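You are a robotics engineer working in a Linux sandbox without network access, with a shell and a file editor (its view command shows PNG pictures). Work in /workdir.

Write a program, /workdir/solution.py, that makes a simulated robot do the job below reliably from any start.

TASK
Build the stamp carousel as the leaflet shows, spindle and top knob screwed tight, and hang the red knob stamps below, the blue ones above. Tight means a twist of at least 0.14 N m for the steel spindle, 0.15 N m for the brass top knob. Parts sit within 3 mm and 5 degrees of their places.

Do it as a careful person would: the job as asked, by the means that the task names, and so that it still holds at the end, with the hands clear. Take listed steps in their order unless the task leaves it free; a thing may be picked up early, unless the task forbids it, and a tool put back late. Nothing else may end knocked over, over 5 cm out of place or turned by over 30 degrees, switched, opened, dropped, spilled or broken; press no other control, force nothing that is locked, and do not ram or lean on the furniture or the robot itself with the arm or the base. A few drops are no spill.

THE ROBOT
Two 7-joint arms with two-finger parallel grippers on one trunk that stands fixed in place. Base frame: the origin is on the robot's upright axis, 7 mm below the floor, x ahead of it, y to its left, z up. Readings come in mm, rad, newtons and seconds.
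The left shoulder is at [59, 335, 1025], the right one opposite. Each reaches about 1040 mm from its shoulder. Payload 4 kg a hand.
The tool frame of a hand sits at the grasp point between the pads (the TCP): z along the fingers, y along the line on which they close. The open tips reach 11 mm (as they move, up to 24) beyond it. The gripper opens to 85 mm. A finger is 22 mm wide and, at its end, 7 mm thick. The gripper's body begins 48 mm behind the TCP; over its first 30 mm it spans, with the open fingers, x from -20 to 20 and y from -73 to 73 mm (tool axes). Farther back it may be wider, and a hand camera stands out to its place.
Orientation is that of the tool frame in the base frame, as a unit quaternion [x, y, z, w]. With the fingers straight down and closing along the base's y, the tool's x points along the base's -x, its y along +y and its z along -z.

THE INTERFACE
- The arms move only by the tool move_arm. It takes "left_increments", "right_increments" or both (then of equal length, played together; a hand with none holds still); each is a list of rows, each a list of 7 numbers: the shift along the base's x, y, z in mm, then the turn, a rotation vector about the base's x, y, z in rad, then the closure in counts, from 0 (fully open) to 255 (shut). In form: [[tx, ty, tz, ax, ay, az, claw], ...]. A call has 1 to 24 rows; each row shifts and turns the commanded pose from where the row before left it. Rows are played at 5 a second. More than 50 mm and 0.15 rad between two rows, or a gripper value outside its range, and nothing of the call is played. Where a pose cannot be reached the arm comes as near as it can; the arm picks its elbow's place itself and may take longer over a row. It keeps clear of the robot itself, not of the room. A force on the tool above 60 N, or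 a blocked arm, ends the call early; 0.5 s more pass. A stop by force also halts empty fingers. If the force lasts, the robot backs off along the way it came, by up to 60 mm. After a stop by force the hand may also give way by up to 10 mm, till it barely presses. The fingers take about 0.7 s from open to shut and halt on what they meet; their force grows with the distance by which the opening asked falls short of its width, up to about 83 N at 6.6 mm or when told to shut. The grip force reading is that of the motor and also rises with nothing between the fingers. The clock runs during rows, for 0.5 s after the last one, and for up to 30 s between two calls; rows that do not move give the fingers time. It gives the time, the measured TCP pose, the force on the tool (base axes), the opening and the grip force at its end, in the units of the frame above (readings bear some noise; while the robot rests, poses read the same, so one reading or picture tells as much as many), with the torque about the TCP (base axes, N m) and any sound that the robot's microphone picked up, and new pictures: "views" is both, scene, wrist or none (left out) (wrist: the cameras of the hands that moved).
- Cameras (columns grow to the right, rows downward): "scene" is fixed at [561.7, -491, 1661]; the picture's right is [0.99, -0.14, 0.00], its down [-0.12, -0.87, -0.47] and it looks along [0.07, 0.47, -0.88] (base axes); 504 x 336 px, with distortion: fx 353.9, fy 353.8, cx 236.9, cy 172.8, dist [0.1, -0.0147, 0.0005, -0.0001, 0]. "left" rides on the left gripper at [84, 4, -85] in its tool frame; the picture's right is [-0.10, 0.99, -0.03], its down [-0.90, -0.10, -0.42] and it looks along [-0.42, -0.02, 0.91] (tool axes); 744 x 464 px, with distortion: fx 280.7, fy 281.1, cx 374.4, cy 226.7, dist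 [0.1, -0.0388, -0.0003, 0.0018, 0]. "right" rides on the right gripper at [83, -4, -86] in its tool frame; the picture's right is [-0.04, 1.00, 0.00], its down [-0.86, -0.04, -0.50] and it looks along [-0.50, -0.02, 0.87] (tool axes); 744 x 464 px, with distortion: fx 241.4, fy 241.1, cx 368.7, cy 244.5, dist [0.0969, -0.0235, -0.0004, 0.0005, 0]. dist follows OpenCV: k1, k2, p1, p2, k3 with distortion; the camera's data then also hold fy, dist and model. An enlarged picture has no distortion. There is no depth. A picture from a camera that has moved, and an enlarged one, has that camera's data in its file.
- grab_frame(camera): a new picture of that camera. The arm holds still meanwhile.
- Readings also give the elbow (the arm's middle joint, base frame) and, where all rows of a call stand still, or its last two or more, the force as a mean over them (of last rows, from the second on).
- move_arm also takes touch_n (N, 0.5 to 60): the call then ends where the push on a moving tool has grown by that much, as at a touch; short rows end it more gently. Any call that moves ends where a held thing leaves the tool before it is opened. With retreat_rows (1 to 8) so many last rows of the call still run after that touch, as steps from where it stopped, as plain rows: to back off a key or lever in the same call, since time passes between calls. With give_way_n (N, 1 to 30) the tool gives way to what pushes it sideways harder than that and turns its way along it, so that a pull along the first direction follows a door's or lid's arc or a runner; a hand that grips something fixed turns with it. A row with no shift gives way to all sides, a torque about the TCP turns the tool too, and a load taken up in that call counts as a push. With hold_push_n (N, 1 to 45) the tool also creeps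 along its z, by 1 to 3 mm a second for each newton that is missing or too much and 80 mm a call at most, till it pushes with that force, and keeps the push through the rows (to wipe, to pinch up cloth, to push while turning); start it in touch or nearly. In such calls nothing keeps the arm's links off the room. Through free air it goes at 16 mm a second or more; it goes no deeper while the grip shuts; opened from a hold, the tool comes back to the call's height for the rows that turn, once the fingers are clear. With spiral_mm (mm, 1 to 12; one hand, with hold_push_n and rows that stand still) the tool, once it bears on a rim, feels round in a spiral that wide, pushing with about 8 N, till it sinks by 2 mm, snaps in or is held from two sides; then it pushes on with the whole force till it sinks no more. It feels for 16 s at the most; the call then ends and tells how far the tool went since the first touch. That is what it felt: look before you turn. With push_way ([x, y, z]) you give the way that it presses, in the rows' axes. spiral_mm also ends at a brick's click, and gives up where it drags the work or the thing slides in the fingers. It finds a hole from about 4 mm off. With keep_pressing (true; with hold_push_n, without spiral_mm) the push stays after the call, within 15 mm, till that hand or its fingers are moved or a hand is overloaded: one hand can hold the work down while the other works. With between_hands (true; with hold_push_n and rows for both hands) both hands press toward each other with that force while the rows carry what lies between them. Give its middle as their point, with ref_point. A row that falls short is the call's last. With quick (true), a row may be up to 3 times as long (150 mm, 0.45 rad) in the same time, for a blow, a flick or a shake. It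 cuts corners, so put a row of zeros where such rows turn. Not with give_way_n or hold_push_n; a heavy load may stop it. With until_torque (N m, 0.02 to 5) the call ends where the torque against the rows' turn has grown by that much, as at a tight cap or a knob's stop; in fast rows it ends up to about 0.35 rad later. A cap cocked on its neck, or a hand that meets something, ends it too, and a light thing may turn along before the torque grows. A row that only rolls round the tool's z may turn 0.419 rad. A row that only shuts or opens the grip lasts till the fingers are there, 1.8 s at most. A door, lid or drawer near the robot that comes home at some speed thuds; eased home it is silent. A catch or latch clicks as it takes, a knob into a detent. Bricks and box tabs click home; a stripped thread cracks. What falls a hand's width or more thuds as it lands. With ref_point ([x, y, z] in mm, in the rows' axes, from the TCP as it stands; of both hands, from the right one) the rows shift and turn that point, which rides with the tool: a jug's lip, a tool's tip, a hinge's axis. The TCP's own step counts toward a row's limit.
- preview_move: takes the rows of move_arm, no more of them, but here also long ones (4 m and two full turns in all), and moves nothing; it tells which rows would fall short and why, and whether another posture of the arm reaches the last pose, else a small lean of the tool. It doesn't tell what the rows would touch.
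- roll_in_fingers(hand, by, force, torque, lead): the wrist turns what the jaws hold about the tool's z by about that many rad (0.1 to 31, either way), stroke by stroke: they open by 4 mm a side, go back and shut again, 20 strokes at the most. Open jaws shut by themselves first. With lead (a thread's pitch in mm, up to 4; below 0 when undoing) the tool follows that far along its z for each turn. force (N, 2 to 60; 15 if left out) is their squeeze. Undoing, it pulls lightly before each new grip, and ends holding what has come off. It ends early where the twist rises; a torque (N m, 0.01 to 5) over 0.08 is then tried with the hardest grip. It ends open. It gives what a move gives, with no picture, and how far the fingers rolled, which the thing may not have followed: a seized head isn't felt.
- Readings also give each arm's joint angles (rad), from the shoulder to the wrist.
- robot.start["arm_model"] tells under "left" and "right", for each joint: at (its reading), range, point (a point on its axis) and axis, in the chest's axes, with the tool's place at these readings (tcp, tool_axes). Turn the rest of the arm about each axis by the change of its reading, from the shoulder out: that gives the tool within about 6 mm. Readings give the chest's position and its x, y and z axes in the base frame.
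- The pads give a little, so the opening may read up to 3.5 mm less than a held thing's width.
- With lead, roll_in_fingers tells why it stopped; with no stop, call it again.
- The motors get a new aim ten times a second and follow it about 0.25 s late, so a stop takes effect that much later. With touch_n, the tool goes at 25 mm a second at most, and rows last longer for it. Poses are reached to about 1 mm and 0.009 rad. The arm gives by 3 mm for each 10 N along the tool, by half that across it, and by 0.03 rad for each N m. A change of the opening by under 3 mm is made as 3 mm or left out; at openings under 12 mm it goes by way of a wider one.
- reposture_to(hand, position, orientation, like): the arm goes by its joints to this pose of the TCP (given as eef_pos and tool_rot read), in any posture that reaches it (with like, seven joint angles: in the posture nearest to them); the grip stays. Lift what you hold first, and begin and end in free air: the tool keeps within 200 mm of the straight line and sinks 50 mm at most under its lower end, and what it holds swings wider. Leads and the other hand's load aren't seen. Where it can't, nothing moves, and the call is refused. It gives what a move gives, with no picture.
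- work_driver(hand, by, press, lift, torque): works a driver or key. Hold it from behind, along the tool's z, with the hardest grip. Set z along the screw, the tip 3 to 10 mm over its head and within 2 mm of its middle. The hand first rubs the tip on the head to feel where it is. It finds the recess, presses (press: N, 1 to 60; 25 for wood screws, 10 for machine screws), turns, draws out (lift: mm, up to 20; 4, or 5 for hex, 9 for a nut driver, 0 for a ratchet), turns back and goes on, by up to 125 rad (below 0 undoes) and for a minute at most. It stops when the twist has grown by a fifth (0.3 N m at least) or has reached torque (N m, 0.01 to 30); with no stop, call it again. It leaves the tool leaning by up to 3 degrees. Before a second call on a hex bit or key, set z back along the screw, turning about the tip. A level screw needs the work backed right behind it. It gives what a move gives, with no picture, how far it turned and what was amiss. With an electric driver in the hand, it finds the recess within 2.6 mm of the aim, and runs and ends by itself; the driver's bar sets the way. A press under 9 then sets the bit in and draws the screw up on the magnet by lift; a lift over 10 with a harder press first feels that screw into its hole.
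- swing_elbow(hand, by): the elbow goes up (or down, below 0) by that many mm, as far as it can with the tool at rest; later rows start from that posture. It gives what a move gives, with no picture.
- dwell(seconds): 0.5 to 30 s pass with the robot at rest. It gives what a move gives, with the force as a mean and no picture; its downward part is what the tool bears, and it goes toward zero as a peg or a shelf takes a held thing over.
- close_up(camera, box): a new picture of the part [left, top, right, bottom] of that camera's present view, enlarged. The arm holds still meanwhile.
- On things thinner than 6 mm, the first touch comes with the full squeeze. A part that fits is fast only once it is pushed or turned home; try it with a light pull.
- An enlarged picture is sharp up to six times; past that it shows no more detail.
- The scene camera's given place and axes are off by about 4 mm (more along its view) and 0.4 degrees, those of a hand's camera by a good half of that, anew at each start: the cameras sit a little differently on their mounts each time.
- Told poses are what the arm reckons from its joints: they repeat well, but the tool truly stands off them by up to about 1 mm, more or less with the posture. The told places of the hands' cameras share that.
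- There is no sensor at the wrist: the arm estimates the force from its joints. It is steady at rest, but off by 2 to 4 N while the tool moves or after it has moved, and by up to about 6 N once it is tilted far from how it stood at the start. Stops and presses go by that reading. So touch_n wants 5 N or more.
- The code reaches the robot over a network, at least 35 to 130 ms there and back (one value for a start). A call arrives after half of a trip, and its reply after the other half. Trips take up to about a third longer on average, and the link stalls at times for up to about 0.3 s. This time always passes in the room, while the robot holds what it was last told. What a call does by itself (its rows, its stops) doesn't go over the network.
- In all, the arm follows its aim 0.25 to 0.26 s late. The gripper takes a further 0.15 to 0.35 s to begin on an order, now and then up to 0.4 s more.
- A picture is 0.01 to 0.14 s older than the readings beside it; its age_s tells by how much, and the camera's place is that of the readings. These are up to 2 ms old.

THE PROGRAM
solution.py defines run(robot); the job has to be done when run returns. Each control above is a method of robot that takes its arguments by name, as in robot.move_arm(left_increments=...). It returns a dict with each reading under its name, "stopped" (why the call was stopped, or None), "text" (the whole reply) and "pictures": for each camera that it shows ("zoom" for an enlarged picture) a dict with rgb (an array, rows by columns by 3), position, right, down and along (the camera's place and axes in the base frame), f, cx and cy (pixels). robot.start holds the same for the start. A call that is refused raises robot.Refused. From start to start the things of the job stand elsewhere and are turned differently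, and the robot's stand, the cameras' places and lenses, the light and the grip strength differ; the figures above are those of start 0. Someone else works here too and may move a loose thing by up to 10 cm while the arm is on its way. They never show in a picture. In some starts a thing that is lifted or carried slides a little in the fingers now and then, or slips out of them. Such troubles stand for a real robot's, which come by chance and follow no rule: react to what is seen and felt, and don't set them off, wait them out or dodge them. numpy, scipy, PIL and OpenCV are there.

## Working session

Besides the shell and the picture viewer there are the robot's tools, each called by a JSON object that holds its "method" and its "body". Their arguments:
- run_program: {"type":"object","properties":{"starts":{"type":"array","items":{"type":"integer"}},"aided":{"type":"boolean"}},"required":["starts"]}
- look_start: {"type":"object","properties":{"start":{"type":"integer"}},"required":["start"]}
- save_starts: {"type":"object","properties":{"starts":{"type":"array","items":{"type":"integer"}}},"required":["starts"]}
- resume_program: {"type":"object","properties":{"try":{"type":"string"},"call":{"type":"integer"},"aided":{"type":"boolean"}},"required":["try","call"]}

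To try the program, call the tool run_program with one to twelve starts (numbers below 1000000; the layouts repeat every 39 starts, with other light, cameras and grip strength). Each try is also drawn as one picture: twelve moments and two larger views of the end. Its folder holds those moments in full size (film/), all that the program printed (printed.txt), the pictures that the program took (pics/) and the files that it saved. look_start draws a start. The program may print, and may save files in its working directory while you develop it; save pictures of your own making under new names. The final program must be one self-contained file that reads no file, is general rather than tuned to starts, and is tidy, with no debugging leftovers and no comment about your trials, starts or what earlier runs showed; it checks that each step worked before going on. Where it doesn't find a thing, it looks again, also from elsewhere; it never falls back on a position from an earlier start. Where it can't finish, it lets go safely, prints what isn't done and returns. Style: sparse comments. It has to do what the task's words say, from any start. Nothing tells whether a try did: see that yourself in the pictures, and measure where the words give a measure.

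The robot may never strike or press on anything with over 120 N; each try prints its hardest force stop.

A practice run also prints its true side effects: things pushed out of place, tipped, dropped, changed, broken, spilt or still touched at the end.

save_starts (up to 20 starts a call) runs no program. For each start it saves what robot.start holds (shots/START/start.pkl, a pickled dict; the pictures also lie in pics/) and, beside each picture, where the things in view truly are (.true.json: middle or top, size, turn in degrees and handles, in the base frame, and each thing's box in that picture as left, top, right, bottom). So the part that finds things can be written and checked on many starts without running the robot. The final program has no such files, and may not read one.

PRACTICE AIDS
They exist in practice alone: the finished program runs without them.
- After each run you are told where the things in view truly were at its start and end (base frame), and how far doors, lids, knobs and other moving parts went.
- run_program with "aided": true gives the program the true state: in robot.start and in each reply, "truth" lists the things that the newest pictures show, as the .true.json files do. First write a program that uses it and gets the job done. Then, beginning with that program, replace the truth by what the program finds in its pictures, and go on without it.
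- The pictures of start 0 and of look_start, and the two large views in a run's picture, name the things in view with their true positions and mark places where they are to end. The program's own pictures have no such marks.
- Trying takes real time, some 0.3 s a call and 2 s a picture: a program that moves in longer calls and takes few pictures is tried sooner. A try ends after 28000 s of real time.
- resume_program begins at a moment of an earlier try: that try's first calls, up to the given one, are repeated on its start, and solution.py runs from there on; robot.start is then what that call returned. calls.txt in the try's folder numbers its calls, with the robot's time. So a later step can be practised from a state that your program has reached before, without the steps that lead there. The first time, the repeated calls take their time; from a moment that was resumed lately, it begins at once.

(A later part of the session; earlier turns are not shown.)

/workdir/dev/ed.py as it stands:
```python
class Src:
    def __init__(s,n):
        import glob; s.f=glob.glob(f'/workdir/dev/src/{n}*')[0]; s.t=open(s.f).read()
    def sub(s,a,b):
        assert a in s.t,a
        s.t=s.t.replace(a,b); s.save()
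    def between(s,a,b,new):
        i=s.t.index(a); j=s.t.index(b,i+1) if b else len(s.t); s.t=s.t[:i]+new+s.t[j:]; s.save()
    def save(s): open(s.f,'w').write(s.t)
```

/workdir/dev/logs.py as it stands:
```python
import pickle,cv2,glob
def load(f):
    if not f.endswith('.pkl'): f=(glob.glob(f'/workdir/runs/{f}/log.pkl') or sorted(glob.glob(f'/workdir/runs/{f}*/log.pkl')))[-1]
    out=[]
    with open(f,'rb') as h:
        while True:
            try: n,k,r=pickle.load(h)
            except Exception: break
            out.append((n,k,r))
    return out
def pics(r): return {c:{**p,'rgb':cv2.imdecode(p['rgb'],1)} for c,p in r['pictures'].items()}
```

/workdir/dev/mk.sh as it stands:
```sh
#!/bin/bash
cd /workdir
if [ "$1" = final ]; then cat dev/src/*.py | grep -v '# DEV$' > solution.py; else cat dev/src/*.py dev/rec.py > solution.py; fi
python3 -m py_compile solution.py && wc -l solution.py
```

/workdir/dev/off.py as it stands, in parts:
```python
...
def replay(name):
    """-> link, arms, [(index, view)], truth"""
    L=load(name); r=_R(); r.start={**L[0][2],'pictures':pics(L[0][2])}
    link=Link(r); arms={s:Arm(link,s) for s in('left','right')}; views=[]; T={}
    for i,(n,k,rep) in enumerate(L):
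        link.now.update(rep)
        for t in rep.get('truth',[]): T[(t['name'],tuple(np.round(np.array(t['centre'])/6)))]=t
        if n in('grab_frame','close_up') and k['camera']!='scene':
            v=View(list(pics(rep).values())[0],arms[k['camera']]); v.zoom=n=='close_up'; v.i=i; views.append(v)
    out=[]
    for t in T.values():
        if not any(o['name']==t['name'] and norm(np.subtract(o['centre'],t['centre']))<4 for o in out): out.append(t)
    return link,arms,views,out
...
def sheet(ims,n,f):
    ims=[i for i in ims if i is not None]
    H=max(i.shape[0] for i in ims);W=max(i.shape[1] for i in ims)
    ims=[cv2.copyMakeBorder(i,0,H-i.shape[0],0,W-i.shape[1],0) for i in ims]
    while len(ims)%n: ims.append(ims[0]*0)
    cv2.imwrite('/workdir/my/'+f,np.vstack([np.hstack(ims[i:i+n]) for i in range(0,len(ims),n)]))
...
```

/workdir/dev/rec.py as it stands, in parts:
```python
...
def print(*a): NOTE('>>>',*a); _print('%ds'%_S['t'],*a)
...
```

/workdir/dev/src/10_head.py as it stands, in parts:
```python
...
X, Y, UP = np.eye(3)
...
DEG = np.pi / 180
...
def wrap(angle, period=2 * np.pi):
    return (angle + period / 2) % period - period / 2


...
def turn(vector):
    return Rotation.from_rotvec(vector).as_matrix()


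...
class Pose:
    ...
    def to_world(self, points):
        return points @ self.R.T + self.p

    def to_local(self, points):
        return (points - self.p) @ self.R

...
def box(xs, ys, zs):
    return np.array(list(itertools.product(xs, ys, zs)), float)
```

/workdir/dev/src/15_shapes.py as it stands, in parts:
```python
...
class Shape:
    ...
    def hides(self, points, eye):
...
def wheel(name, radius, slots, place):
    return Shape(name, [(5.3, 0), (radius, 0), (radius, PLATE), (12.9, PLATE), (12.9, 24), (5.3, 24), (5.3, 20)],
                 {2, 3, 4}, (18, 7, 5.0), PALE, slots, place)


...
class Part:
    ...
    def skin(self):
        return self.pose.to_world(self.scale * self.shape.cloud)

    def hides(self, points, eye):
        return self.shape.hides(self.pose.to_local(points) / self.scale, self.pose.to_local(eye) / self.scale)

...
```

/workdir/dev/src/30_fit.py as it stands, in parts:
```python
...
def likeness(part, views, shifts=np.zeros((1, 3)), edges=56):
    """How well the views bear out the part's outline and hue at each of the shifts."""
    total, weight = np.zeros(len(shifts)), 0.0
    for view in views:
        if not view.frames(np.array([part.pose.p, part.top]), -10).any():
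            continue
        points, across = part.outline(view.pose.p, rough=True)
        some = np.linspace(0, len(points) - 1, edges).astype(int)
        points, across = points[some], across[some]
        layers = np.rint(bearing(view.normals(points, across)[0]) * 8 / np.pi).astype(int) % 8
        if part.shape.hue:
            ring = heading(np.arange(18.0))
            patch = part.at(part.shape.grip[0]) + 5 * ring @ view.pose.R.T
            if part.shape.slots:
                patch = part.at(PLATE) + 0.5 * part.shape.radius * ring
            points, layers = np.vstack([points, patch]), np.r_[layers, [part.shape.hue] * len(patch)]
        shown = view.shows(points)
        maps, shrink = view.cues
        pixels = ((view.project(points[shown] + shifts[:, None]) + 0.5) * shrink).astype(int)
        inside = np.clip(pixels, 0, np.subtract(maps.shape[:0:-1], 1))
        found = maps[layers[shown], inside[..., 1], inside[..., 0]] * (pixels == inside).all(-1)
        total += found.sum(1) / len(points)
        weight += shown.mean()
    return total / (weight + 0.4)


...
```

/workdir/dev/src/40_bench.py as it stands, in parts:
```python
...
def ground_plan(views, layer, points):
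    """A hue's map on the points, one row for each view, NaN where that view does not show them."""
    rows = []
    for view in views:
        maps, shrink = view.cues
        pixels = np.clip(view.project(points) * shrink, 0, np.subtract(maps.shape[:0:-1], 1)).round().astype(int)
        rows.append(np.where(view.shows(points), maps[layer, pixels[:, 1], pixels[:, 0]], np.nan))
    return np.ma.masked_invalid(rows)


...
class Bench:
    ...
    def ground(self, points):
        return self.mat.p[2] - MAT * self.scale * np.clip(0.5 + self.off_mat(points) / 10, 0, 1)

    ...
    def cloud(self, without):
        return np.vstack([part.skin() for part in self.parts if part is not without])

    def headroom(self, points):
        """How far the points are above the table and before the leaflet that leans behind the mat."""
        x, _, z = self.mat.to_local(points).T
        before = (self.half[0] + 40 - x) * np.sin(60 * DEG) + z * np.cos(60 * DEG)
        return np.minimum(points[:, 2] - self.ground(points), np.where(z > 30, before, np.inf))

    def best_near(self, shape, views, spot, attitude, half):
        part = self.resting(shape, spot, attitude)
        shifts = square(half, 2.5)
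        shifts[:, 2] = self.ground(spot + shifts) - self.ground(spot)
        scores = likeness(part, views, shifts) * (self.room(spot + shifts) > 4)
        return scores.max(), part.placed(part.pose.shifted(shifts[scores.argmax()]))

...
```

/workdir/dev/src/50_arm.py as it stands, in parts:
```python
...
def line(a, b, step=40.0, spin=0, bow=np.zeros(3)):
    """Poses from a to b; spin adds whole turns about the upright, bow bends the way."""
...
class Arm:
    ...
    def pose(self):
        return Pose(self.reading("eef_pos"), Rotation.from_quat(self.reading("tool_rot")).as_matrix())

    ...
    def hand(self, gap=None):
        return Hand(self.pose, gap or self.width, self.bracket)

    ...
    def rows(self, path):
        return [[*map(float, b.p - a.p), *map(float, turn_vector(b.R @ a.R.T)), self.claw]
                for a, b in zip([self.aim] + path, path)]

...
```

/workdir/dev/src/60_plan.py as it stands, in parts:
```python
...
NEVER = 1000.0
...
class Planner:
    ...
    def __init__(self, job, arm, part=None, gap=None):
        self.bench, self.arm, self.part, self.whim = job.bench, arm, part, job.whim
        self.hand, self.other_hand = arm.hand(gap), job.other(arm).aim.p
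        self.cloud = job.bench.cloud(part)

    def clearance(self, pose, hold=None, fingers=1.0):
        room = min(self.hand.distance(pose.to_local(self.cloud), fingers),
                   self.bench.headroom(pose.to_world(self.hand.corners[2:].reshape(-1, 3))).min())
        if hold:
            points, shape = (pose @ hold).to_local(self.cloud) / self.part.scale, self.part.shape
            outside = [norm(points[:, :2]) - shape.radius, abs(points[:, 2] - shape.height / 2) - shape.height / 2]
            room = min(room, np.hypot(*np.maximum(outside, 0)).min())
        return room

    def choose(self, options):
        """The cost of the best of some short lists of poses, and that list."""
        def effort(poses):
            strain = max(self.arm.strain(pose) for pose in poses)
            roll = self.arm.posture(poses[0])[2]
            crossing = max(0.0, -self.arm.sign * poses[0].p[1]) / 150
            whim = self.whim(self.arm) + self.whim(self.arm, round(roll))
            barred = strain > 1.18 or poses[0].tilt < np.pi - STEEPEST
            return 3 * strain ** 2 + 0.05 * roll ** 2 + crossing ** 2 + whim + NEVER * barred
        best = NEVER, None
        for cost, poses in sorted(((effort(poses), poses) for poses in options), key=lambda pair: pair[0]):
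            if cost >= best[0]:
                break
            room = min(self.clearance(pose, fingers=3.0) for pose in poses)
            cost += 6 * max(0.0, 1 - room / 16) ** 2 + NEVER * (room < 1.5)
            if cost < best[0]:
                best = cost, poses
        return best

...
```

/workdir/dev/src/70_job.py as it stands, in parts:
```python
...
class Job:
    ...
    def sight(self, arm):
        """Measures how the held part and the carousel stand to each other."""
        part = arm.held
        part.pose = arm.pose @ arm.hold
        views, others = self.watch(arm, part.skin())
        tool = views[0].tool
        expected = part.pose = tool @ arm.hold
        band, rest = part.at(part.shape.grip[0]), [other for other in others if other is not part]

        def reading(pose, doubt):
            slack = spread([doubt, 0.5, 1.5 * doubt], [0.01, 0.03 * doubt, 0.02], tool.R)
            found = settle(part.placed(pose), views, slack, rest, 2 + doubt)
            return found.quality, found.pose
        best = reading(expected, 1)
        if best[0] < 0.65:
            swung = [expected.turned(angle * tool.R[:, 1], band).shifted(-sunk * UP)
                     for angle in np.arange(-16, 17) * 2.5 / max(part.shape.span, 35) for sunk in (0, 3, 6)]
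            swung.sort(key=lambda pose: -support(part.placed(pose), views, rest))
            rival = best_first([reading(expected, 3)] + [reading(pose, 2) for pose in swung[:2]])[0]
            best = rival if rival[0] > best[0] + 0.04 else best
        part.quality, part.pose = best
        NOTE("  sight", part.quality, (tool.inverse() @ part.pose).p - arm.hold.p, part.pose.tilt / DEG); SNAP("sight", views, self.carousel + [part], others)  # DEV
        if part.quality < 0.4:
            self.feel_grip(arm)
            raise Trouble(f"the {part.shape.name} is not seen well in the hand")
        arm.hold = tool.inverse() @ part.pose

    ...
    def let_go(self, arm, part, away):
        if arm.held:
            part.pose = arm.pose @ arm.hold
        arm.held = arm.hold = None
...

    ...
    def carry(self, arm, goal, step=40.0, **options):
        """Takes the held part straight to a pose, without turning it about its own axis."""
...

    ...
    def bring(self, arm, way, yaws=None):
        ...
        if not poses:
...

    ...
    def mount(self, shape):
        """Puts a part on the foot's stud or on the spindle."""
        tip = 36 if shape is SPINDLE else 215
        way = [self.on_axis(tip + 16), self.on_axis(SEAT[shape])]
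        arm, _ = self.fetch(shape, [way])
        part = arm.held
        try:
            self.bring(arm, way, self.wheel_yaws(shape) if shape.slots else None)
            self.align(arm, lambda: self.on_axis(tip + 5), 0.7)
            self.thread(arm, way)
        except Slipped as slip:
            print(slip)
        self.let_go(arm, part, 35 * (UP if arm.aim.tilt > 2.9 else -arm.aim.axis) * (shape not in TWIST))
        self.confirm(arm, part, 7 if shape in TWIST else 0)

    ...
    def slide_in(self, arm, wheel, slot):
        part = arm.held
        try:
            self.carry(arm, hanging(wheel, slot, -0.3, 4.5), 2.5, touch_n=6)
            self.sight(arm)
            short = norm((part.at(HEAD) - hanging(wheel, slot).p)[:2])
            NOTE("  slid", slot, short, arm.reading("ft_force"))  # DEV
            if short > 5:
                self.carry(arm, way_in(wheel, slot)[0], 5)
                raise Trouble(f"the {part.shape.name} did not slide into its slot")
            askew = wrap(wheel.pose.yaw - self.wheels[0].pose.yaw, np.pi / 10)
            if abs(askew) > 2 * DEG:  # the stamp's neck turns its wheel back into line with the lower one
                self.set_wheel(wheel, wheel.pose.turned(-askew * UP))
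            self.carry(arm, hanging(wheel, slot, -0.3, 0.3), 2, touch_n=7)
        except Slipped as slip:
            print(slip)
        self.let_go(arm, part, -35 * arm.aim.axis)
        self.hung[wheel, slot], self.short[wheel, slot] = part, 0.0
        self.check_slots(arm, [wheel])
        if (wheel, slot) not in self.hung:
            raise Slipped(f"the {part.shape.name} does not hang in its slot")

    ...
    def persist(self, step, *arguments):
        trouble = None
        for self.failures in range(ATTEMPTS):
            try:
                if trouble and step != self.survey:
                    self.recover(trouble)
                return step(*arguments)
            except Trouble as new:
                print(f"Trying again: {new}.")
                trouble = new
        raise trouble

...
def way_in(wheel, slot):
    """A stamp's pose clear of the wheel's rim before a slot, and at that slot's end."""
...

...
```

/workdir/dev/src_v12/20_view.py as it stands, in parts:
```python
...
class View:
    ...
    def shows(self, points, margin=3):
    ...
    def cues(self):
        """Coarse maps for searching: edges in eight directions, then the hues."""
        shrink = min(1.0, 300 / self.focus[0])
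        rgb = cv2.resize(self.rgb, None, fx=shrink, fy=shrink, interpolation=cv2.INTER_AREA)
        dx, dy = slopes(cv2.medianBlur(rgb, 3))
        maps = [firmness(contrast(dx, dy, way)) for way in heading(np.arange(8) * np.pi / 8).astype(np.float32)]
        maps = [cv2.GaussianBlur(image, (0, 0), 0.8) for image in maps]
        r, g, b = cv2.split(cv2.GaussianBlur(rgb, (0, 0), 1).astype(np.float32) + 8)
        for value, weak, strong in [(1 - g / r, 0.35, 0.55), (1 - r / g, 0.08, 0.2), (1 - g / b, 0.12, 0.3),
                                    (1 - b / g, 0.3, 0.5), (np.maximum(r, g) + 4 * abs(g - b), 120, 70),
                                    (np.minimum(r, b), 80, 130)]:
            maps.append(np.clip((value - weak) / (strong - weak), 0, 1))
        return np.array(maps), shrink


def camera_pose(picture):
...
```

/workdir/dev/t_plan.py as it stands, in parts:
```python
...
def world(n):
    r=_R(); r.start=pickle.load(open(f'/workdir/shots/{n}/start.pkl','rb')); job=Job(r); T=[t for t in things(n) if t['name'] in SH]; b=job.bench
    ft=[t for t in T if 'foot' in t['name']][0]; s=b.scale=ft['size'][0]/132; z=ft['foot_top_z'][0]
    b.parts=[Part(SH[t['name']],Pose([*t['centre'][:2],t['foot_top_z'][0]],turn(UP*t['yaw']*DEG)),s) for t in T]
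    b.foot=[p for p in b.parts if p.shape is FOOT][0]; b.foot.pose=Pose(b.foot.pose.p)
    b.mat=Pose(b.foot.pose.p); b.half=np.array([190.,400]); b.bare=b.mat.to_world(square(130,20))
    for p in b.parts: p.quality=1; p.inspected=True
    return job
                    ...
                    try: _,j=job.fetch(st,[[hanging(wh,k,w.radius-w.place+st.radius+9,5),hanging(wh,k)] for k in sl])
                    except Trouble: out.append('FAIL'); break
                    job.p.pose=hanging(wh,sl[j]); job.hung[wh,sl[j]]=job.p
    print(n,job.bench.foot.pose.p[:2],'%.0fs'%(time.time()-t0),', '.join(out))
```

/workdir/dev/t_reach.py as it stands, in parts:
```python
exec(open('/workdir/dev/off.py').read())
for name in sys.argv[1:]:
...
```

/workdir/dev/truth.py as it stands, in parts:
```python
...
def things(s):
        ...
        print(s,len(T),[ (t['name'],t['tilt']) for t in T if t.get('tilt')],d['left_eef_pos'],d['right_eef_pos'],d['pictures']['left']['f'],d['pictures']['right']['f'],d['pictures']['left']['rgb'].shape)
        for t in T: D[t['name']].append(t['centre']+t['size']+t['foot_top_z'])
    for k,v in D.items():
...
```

View /workdir/my/leaf.png

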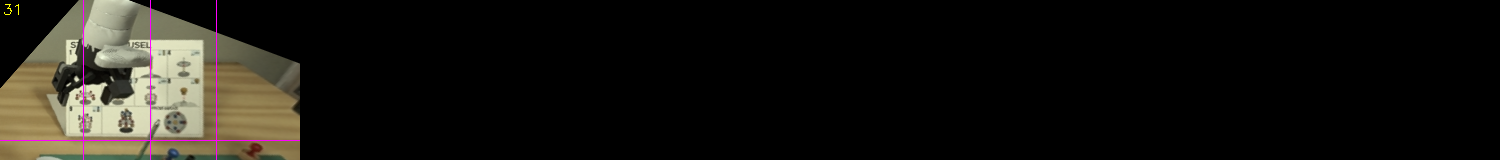

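```bash
cd /workdir && cat > dev/t_leaf.py <<'EOF'
exec(open('/workdir/dev/off.py').read())
import pickle
from truth import things
ims=[]
def grab(p,P):
    c=camera_pose(p); L=c.to_local(P); x,y=L[...,0]/L[...,2],L[...,1]/L[...,2]; r2=x*x+y*y; g=1+p['dist'][0]*r2+p['dist'][1]*r2*r2
    return cv2.remap(p['rgb'][:,:,::-1].copy(),(x*g*p['f']+p['cx']).astype('f4'),(y*g*p['f']+p['cy']).astype('f4'),1)
for n in range(39):
    st=pickle.load(open(f'/workdir/shots/{n}/start.pkl','rb')); T=things(n); p=st['pictures']['scene']
    z=np.median([t['foot_top_z'][0] for t in T])
    A=box(np.arange(120,960,4),np.arange(-640,640,4),[z]).reshape(-1,320,3); g=grab(p,A).astype(float)
    m=cv2.morphologyEx(np.uint8(g[...,1]>1.2*g[...,2]+5),cv2.MORPH_OPEN,np.ones((5,5)))
    mid,size,ang=cv2.minAreaRect(A[m>0][:,:2].astype('f4'))
    yaw=wrap((ang+90*(size[0]>size[1]))*DEG,np.pi); half=np.sort(size)/2
    mat=Pose([*mid,z],turn(yaw*UP))
    u,v=np.meshgrid(np.arange(450,-450,-3.),np.arange(360,-60,-3.))
    im=grab(p,mat.to_world(np.stack([half[0]+40+v*.5,u,v*.866],-1)))
    for yy in(-200,0,200): cv2.line(im,(int((450-yy)/3),0),(int((450-yy)/3),160),(255,0,255))
    cv2.line(im,(0,120),(300,120),(255,0,255)); cv2.putText(im,'%d %d %d'%(n,*half),(2,14),0,.5,(0,255,255)); ims.append(im)
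sheet(ims,5,'leaf.png')
EOF
python3 dev/t_leaf.py
```

```text
(no output)
```

View /workdir/my/leaf.png

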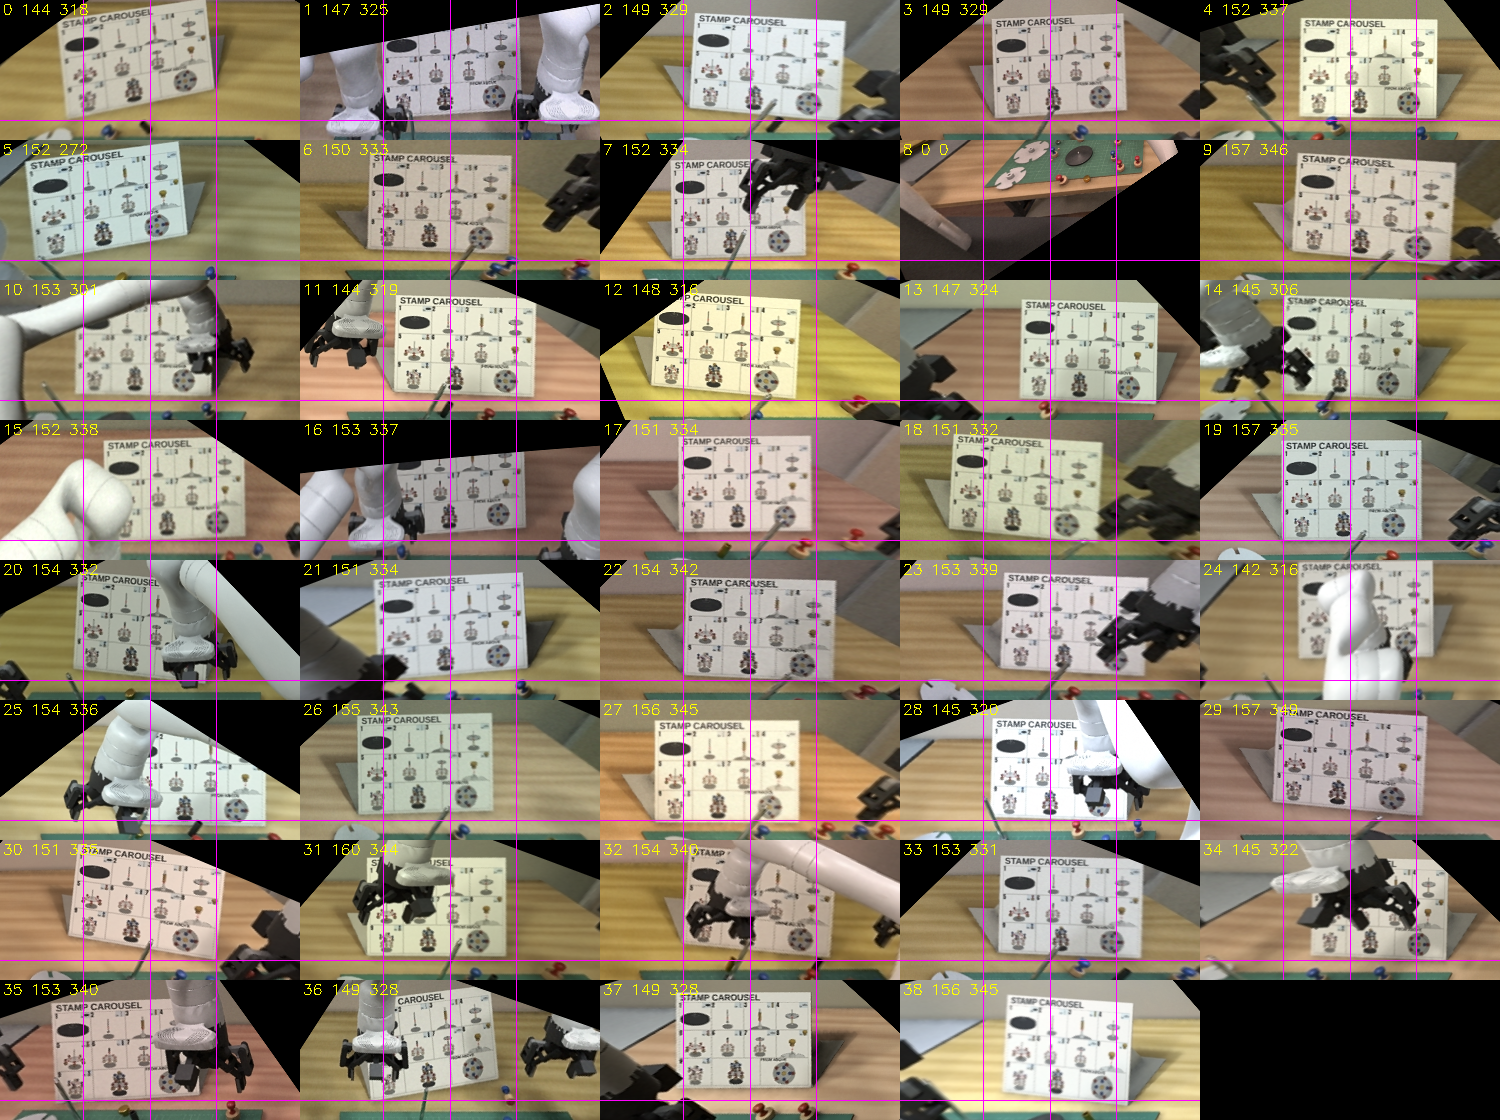

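```bash
cd /workdir && grep -v cand runs/018_start5/notes.txt | awk '$2+0>=1150' | cut -c1-150 | head -150 | grep -v "hung [0-4] \[-\?[01]\." | head -90
```

```text
487 1159s   watch [-1.3 0.5 -0.8] [0.7 0.7 -0.5] (0.6 0.48 0.28 0.69 0.66 0.67 0.75) (-61.5 27.3)
487 1159s     hung 2 [2.1 -0.7 30.0] 0.186 0.794 143 0.543
490 1171s pick red stamp left 0.4 [560.3 108.5 846.0] [-0.7 -0.8 0.0] 0.731
496 1179s   watch [0.4 -0.5 0.3] [1.7 -0.1 -0.8] (0.49 0.44 0.31 0.63 0.44 0.7 0.67) (-62.1 27.0)
496 1179s   sight 0.477 [-22.7 -0.0 -18.7] 34.5
496 1179s   slid 2 3.1 [-1.0 -0.4 -0.9]
497 1185s      ! move_arm stopped in row 9 (left hand): the force on the tool changed by as much
501 1188s   watch [-0.1 -0.3 -0.6] [1.2 -0.0 -0.3] (0.47 0.49 0.34 0.63 0.56 0.69 0.74) (-61.4 28.3)
501 1188s     hung 2 [10.1 0.2 29.9] 0.139 0.815 89 0.636
504 1197s pick red stamp left 0.4 [560.2 117.2 846.3] [-0.2 -0.7 0.0] 0.862
510 1205s   watch [0.1 0.4 0.6] [1.1 -0.8 -0.4] (0.5 0.44 0.33 0.62 0.49 0.71 0.67) (-61.1 28.2)
510 1205s   sight 0.54 [-31.3 -0.0 -27.4] 50.5
510 1205s   slid 2 5.1 [-0.8 -0.5 1.0]
511 1212s >>> Trying again: the red stamp did not slide into its slot.
514 1217s put down red stamp [581.0 265.9 763.7] 0.403
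527 1235s inspect red stamp 0.696 [597.1 238.3 763.1] 89.9
527 1235s fetch red stamp 1000.0 5.2 13.2
527 1235s move over red stamp 4.1 1.1
530 1243s pick red stamp left 1.1 [606.9 220.3 763.1] [0.5 -0.3 -0.0] 0.822
536 1254s put down red stamp [680.0 212.0 745.7] 0.581
538 1258s      ! move_arm stopped in row 10 (left hand): the force on the tool changed by as muc
550 1273s inspect red stamp 0.802 [681.7 210.6 775.2] 0.0576
550 1273s fetch red stamp 1.2 5.2 6.4
553 1280s pick red stamp left 0.4 [681.7 210.6 795.6] [-0.1 -0.4 0.2] 0.859
560 1289s   watch [0.5 -0.4 -0.3] [1.3 0.1 -0.2] (0.52 0.47 0.42 0.7 0.52 0.7 0.68) (-61.9 27.6)
560 1289s   sight 0.723 [-0.4 0.2 -0.4] 3.4
564 1296s   watch [0.2 -0.1 0.3] [0.6 -0.2 -0.1] (0.49 0.48 0.4 0.66 0.53 0.68 0.63) (-61.9 27.6)
564 1296s   sight 0.71 [-0.4 0.2 0.2] 0.473
568 1303s   watch [-0.1 0.6 -0.0] [0.4 -0.3 0.2] (0.47 0.5 0.32 0.61 0.51 0.7 0.64) (-61.7 27.5)
568 1303s   sight 0.438 [-28.3 0.0 -21.6] 43.2
568 1303s   slid 2 4.8 [-0.4 1.7 -0.4]
573 1313s   watch [-0.5 -0.3 -1.1] [0.8 0.3 -0.4] (0.45 0.52 0.38 0.63 0.64 0.69 0.69) (-63.5 26.2)
573 1313s     hung 2 [14.0 -1.4 29.7] 0.203 0.445 91 0.576
578 1324s   watch [-0.0 0.8 0.4] [1.0 -1.0 -1.0] (0.59 0.51 0.31 0.64 0.72 0.67 0.74) (-63.5 26.0)
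578 1324s     hung 2 [15.8 -1.5 29.4] 0.595 0.655 142 0.586
581 1336s pick red stamp left 0.4 [565.1 121.3 845.8] [-0.3 1.9 0.0] 0.567
587 1344s   watch [0.3 -0.2 0.8] [1.3 -0.5 -0.8] (0.48 0.48 0.36 0.62 0.6 0.71 0.68) (-63.5 25.9)
587 1344s   sight 0.512 [-31.0 -0.1 -25.6] 49.9
587 1344s   slid 2 4.7 [-0.2 0.9 -0.5]
588 1351s      ! move_arm stopped in row 9 (left hand): the force on the tool changed by as much
592 1354s   watch [-0.5 -0.4 -1.0] [0.9 0.2 -0.4] (0.5 0.48 0.31 0.66 0.62 0.66 0.73) (-63.1 27.2)
592 1354s     hung 2 [5.1 0.0 30.0] 0.0803 0.79 85 0.629
595 1363s pick red stamp left 0.4 [561.6 111.6 846.5] [0.0 0.0 0.0] 0
595 1363s >>> Trying again: the red stamp is not where it was.
598 1368s pick red stamp left 0.4 [561.6 111.6 846.5] [0.0 0.0 0.0] 0
598 1368s >>> Trying again: the red stamp is not where it was.
602 1379s pick red stamp left -0.4 [561.6 111.6 846.5] [-0.4 1.6 -0.4] 0.796
608 1387s   watch [0.6 -1.1 1.2] [1.1 -1.1 -0.4] (0.53 0.44 0.34 0.58 0.64 0.62 0.67) (-63.8 26.4)
608 1387s   sight 0.691 [0.5 -0.2 1.4] 0.207
608 1387s   slid 2 0.29 [-0.7 1.9 -1.2]
613 1394s   watch [0.1 1.1 0.0] [0.2 -0.7 1.0] (0.56 0.45 0.29 0.61 0.69 0.57 0.73) (-63.9 25.9)
617 1402s   watch [-0.8 0.8 -0.8] [0.6 -0.0 0.1] (0.6 0.48 0.29 0.68 0.75 0.68 0.75) (-63.9 25.8)
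617 1402s >>> The carousel is built and all stamps hang on it.
```

```bash
cd /workdir && python3 - <<'EOF'
import cv2,numpy as np,sys
sys.path.insert(0,'dev')
from logs import *
d='runs/018_start5/'
ims=[cv2.imread(d+f) for f in('s0496_sight.jpg','s0568_sight.jpg')]
a=cv2.imread(d+'s0595_pick.jpg'); b=cv2.imread(d+'s0490_pick.jpg')
cv2.imwrite('my/a.jpg',np.vstack(ims+[np.hstack([a,b])]))
L=load('018_start5')
for i in(487,490,495,496,501,509,510,567,568,573,586,587):
    print(i,L[i][0],[(t['centre'],t['tilt']) for t in L[i][2].get('truth',[]) if 'red' in t['name'] and t['centre'][1]>95])
EOF
grep -v cand runs/018_start5/notes.txt | awk '$2+0<1160' | grep -n "hung 2\|slid 2\|>>>" | cut -c1-120
```

```text
487 close_up [([560.0, 109.0, 825.0], 0)]
490 close_up [([560.0, 109.0, 825.0], 0)]
495 grab_frame [([561.0, 107.0, 829.0], 0)]
496 close_up [([561.0, 107.0, 829.0], 0)]
501 close_up [([560.0, 118.0, 824.0], 0)]
509 grab_frame [([560.0, 108.0, 829.0], 0)]
510 close_up [([560.0, 108.0, 829.0], 0)]
567 grab_frame [([560.0, 107.0, 829.0], 0)]
568 close_up [([560.0, 107.0, 829.0], 0)]
573 close_up [([565.0, 123.0, 824.0], 5)]
586 grab_frame [([561.0, 106.0, 830.0], 4)]
587 close_up [([561.0, 106.0, 830.0], 4)]
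84:203 499s   slid 2 0.572 [-0.5 -0.9 -1.0]
88:208 506s     hung 2 [0.5 -1.0 29.8] 0.136 0.756 61 0.521
102:233 545s     hung 2 [0.8 -1.2 29.1] 0.254 0.787 166 0.714
160:353 912s   slid 2 0.227 [-0.2 -1.7 -0.5]
162:358 920s     hung 2 [-0.3 0.2 29.4] 0.338 0.723 137 0.706
177:385 967s     hung 2 [-0.4 0.2 29.5] 0.0946 0.71 108 0.704
183:393 986s >>> Trying again: the part left the fingers.
187:421 1036s     hung 2 [2.2 -0.7 30.1] 0.182 0.799 145 0.534
191:421 1036s     hung 2 [-0.3 0.1 29.6] 0.067 0.709 206 0.701
215:482 1147s     hung 2 [-0.5 0.3 29.6] 0.192 0.782 168 0.714
220:487 1159s     hung 2 [2.1 -0.7 30.0] 0.186 0.794 143 0.543
225:487 1159s     hung 2 [-0.5 -0.0 29.5] 0.0587 0.73 203 0.701
```

View /workdir/my/a.jpg

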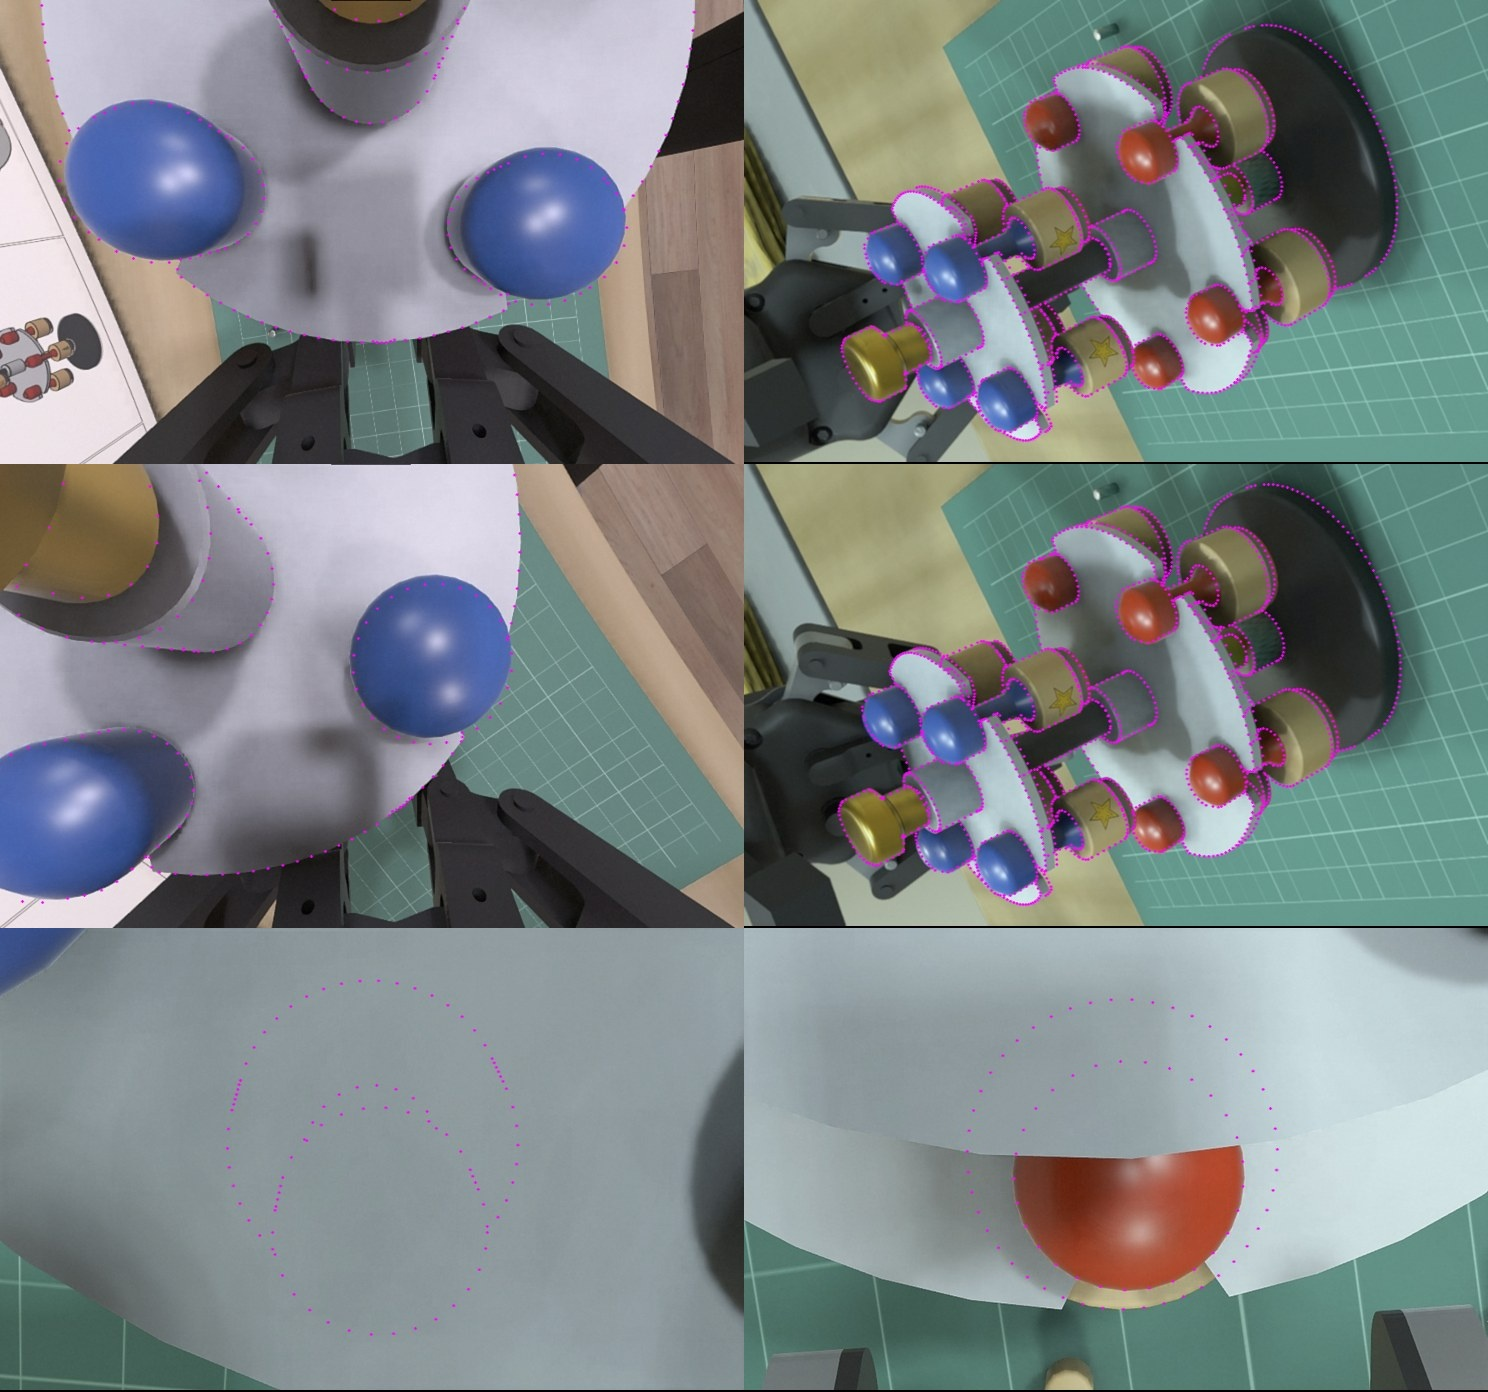

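```bash
cd /workdir && cat > /tmp/e2.py <<'EOF'
import sys; sys.path.insert(0,'/workdir/dev')
from ed import Src
s=Src('20')
s.sub("        return np.array(maps), shrink\n","        return np.array([np.uint8(255 * image + 0.5) for image in maps]), shrink\n")
s.sub("Coarse maps for searching: edges","Coarse maps for searching, from 0 to 255: edges")
s=Src('30')
s.sub("total += found.sum(1) / len(points)","total += found.sum(1) / 255 / len(points)")
s=Src('40')
s.sub('''        rows.append(np.where(view.shows(points), maps[layer, pixels[:, 1], pixels[:, 0]], np.nan))
''','''        shown = np.hstack([view.shows(some) for some in np.array_split(points, 8)])
        rows.append(np.where(shown, maps[layer, pixels[:, 1], pixels[:, 0]] / 255, np.nan))
''')
s.between("    def headroom(","    def best_near(",'''    def depth(self, part):
        """How far behind the mat's middle the leaflet may begin: behind the mat, and behind this part."""
        return max(self.half[0] + 40, self.mat.to_local(part.skin())[:, 0].max() + 12 if part else 0)

    def headroom(self, points, depth):
        """How far the points are above the table and before the leaning leaflet."""
        x, _, z = self.mat.to_local(points).T
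        before = (depth - x) * np.sin(60 * DEG) + z * np.cos(60 * DEG)
        return np.minimum(points[:, 2] - self.ground(points), np.where(z > 30, before, np.inf))

''')
s=Src('60')
s.sub('''        self.cloud = job.bench.cloud(part)
''','''        self.cloud, self.depth, self.wheels = job.bench.cloud(part), job.bench.depth(part), job.wheels
''')
s.sub("self.hand.corners[2:].reshape(-1, 3))).min())","self.hand.corners[2:].reshape(-1, 3)), self.depth).min())")
s.sub('''    def choose(self, options):''','''    def blind(self, pose):
        """The share of what lies between the fingers that a wheel hides from the hand's camera."""
        points, eye = pose.to_world(box([-8, 0, 8], [0], [10])), pose.to_world(self.arm.bracket.p)
        return max((wheel.hides(points, eye).mean() for wheel in self.wheels), default=0.0)

    def choose(self, options):''')
s.sub("cost += 6 * max(0.0, 1 - room / 16) ** 2 + NEVER * (room < 1.5)","cost += 6 * max(0.0, 1 - room / 16) ** 2 + NEVER * (room < 1.5) + 5 * max(map(self.blind, poses))")
s=Src('70')
s.sub("best = rival if rival[0] > best[0] + 0.04 else best","best = rival if rival[0] > max(best[0] + 0.04, 0.56) else best")
s.sub('''            return found.quality, found.pose
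''','''            return found.quality * (found.evidence > 25), found.pose
''')
s.sub('''            if short > 5:
                self.carry(arm, way_in(wheel, slot)[0], 5)
                raise''','''            if short > 5:
                raise''')
s.sub('''            print(slip)
        self.let_go(arm, part, -35 * arm.aim.axis)''','''            pass
        except Trouble:
            self.carry(arm, way_in(wheel, slot)[0], 5)
            raise
        self.let_go(arm, part, -35 * arm.aim.axis)''')
s.sub('''        except Slipped as slip:
            pass''','''        except Slipped:
            pass  # it may hang all the same''')
s.sub('''        try:
            self.bring(arm, way, self.wheel_yaws''','''        with contextlib.suppress(Slipped):  # it may have fallen into place
            self.bring(arm, way, self.wheel_yaws''')
s.sub('''        except Slipped as slip:
            print(slip)
''','')
s.sub('''                print(f"Trying again: {new}.")''','''                print(f"Setback: {new}.")''')
EOF
python3 /tmp/e2.py && dev/mk.sh && python3 dev/t_mem.py 018_start4 && grep -h " sight" runs/01[348]_*/notes.txt | awk '{gsub(/[\[\]]/,""); if ($8>3) print $4,$5,$6,$7,$8}' | sort -k5 -n | tr '\n' ';'
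```

```text
1841 solution.py
import (95, 95)
find_mat (206, 245) 3.6
find_mat (291, 304) 6.7
find_foot (291, 304) 6.7
take_stock (305, 322) 33.8
calibrate (291, 339) 35.1
take_stock (305, 339) 56.0
take_stock (305, 339) 56.0
calibrate (321, 383) 58.3
survey 0.9698608126736477 [455.71 -53.34 740.01] [354.46 -81.35 740.81] [array([-0.51, -0.15, -1.31]), array([-0.18, -0.85,  4.48])] []
(275, 383)
0.8 2.7 0.2 1.2 3.2;0.63 -2.8 0.0 0.1 3.3;0.723 -0.4 0.2 -0.4 3.4;0.64 -2.9 -0.0 -0.7 3.9;0.677 -8.4 0.2 2.7 5.7;0.622 -5.3 0.4 0.0 5.8;0.809 6.8 -0.9 0.6 6.8;0.41 3.8 -0.6 -2.2 7.0;0.631 -8.8 -0.1 -2.4 10.3;0.804 0.7 1.7 -0.2 10.3;0.526 -14.5 0.1 -1.4 15.8;0.477 -22.7 -0.0 -18.7 34.5;0.605 30.2 0.2 -10.8 37.2;0.652 -32.6 -0.1 -12.1 40.7;0.438 -28.3 0.0 -21.6 43.2;0.512 -31.0 -0.1 -25.6 49.9;0.54 -31.3 -0.0 -27.4 50.5;
```

```bash
cd /workdir && grep -n -B3 -A8 "sight 0.605 \[30\|sight 0.652 \[-32\|sight 0.526 \[-14\|sight 0.631 \[-8\|sight 0.41 " runs/01[348]_*/notes.txt | grep -v "watch\|cand" | cut -c1-140
```

```text
runs/013_start0/notes.txt-110-270 580s   sight 0.727 [0.3 -0.2 0.1] 0.128
runs/013_start0/notes.txt:112:274 585s   sight 0.631 [-8.8 -0.1 -2.4] 10.3
runs/013_start0/notes.txt-113-274 585s   slid 3 1.3 [2.7 -1.7 -0.9]
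runs/013_start0/notes.txt-115-279 591s     hung 0 [-0.1 -0.1 28.7] 0.545 0.748 178 0.67
runs/013_start0/notes.txt-116-279 591s     hung 1 [-0.2 0.0 28.8] 0.353 0.709 141 0.659
runs/013_start0/notes.txt-117-279 591s     hung 2 [-0.1 -0.0 29.0] 0.0604 0.812 71 0.639
runs/013_start0/notes.txt-118-279 591s     hung 3 [-0.2 0.7 28.9] 0.107 0.808 72 0.675
runs/013_start0/notes.txt-119-279 591s fetch red stamp 0.0163 3.5 6.7
runs/013_start0/notes.txt-120-282 596s pick red stamp right 0.2 [783.9 -282.9 798.6] [0.5 -0.4 0.1] 0.878
--
runs/013_start17/notes.txt-192-435 991s   sight 0.691 [-0.2 -0.0 0.1] 0.556
runs/013_start17/notes.txt:194:439 997s   sight 0.605 [30.2 0.2 -10.8] 37.2
runs/013_start17/notes.txt-195-439 997s   slid 2 3.7 [-2.1 1.9 -1.0]
runs/013_start17/notes.txt-196-440 1002s      ! move_arm stopped in row 8 (left hand): the force on the tool changed by as much
runs/013_start17/notes.txt-198-444 1005s     hung 0 [-0.1 -0.0 30.4] 0.0549 0.766 212 0.714
runs/013_start17/notes.txt-199-444 1005s     hung 2 [4.2 -0.1 30.8] 0.0751 0.532 31 0
runs/013_start17/notes.txt-200-447 1011s pick blue stamp left 0 [547.0 56.3 925.9] [0.3 2.6 0.1] 0.776
runs/013_start17/notes.txt-202-453 1019s   sight 0.514 [0.2 -0.0 -0.1] 0.399
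--
runs/014_start32/notes.txt-116-274 630s   sight 0.565 [0.1 0.1 -0.5] 0.544
runs/014_start32/notes.txt:118:278 636s   sight 0.526 [-14.5 0.1 -1.4] 15.8
runs/014_start32/notes.txt-119-278 636s   slid 4 2.5 [0.4 -0.4 1.6]
runs/014_start32/notes.txt-121-283 642s     hung 0 [0.1 0.1 30.8] 0.373 0.727 119 0.69
runs/014_start32/notes.txt-122-283 642s     hung 1 [0.1 0.2 30.8] 0.329 0.698 160 0.635
runs/014_start32/notes.txt-123-283 642s     hung 3 [0.2 0.1 31.2] 0.199 0.636 87 0.683
runs/014_start32/notes.txt-124-283 642s     hung 4 [5.9 -1.4 31.3] 0.193 0.652 69 0.655
runs/014_start32/notes.txt-125-288 656s pick red stamp left 0 [470.7 -4.8 857.3] [-0.3 -1.0 -0.3] 0.735
--
runs/014_start35/notes.txt-176-384 915s fetch blue stamp 3.36e-05 0.395 0.395
runs/014_start35/notes.txt-177-389 929s pick blue stamp left 0 [392.2 70.6 800.0] [0.1 -0.2 0.2] 0.781
runs/014_start35/notes.txt:179:396 937s   sight 0.41 [3.8 -0.6 -2.2] 7.0
runs/014_start35/notes.txt-181-400 943s   sight 0.497 [1.8 0.0 1.4] 2.7
runs/014_start35/notes.txt-183-403 947s   sight 0.575 [-0.7 -0.0 0.0] 0.55
runs/014_start35/notes.txt-185-407 954s   sight 0.478 [3.0 -0.1 -0.1] 2.8
runs/014_start35/notes.txt-186-407 954s   slid 1 0.83 [-0.8 2.1 0.4]
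--
runs/018_start2/notes.txt-185-377 1014s   sight 0.494 [-0.0 -0.0 -0.0] 0.469
runs/018_start2/notes.txt:187:381 1022s   sight 0.652 [-32.6 -0.1 -12.1] 40.7
runs/018_start2/notes.txt-188-381 1022s   slid 3 3.9 [1.2 -3.2 1.7]
runs/018_start2/notes.txt-190-386 1031s     hung 0 [-0.4 -0.2 29.6] 0.231 0.714 167 0.714
runs/018_start2/notes.txt-191-386 1031s     hung 2 [-0.5 0.6 29.7] 0.332 0.719 153 0.714
runs/018_start2/notes.txt-192-386 1031s     hung 3 [7.8 -0.2 29.7] 0.387 0.661 75 0.714
runs/018_start2/notes.txt-193-391 1046s pick blue stamp left 0 [523.2 17.3 928.9] [0.3 -1.2 -0.2] 0.756
runs/018_start2/notes.txt-195-397 1055s   sight 0.663 [-0.4 -0.0 1.4] 0.0467
```

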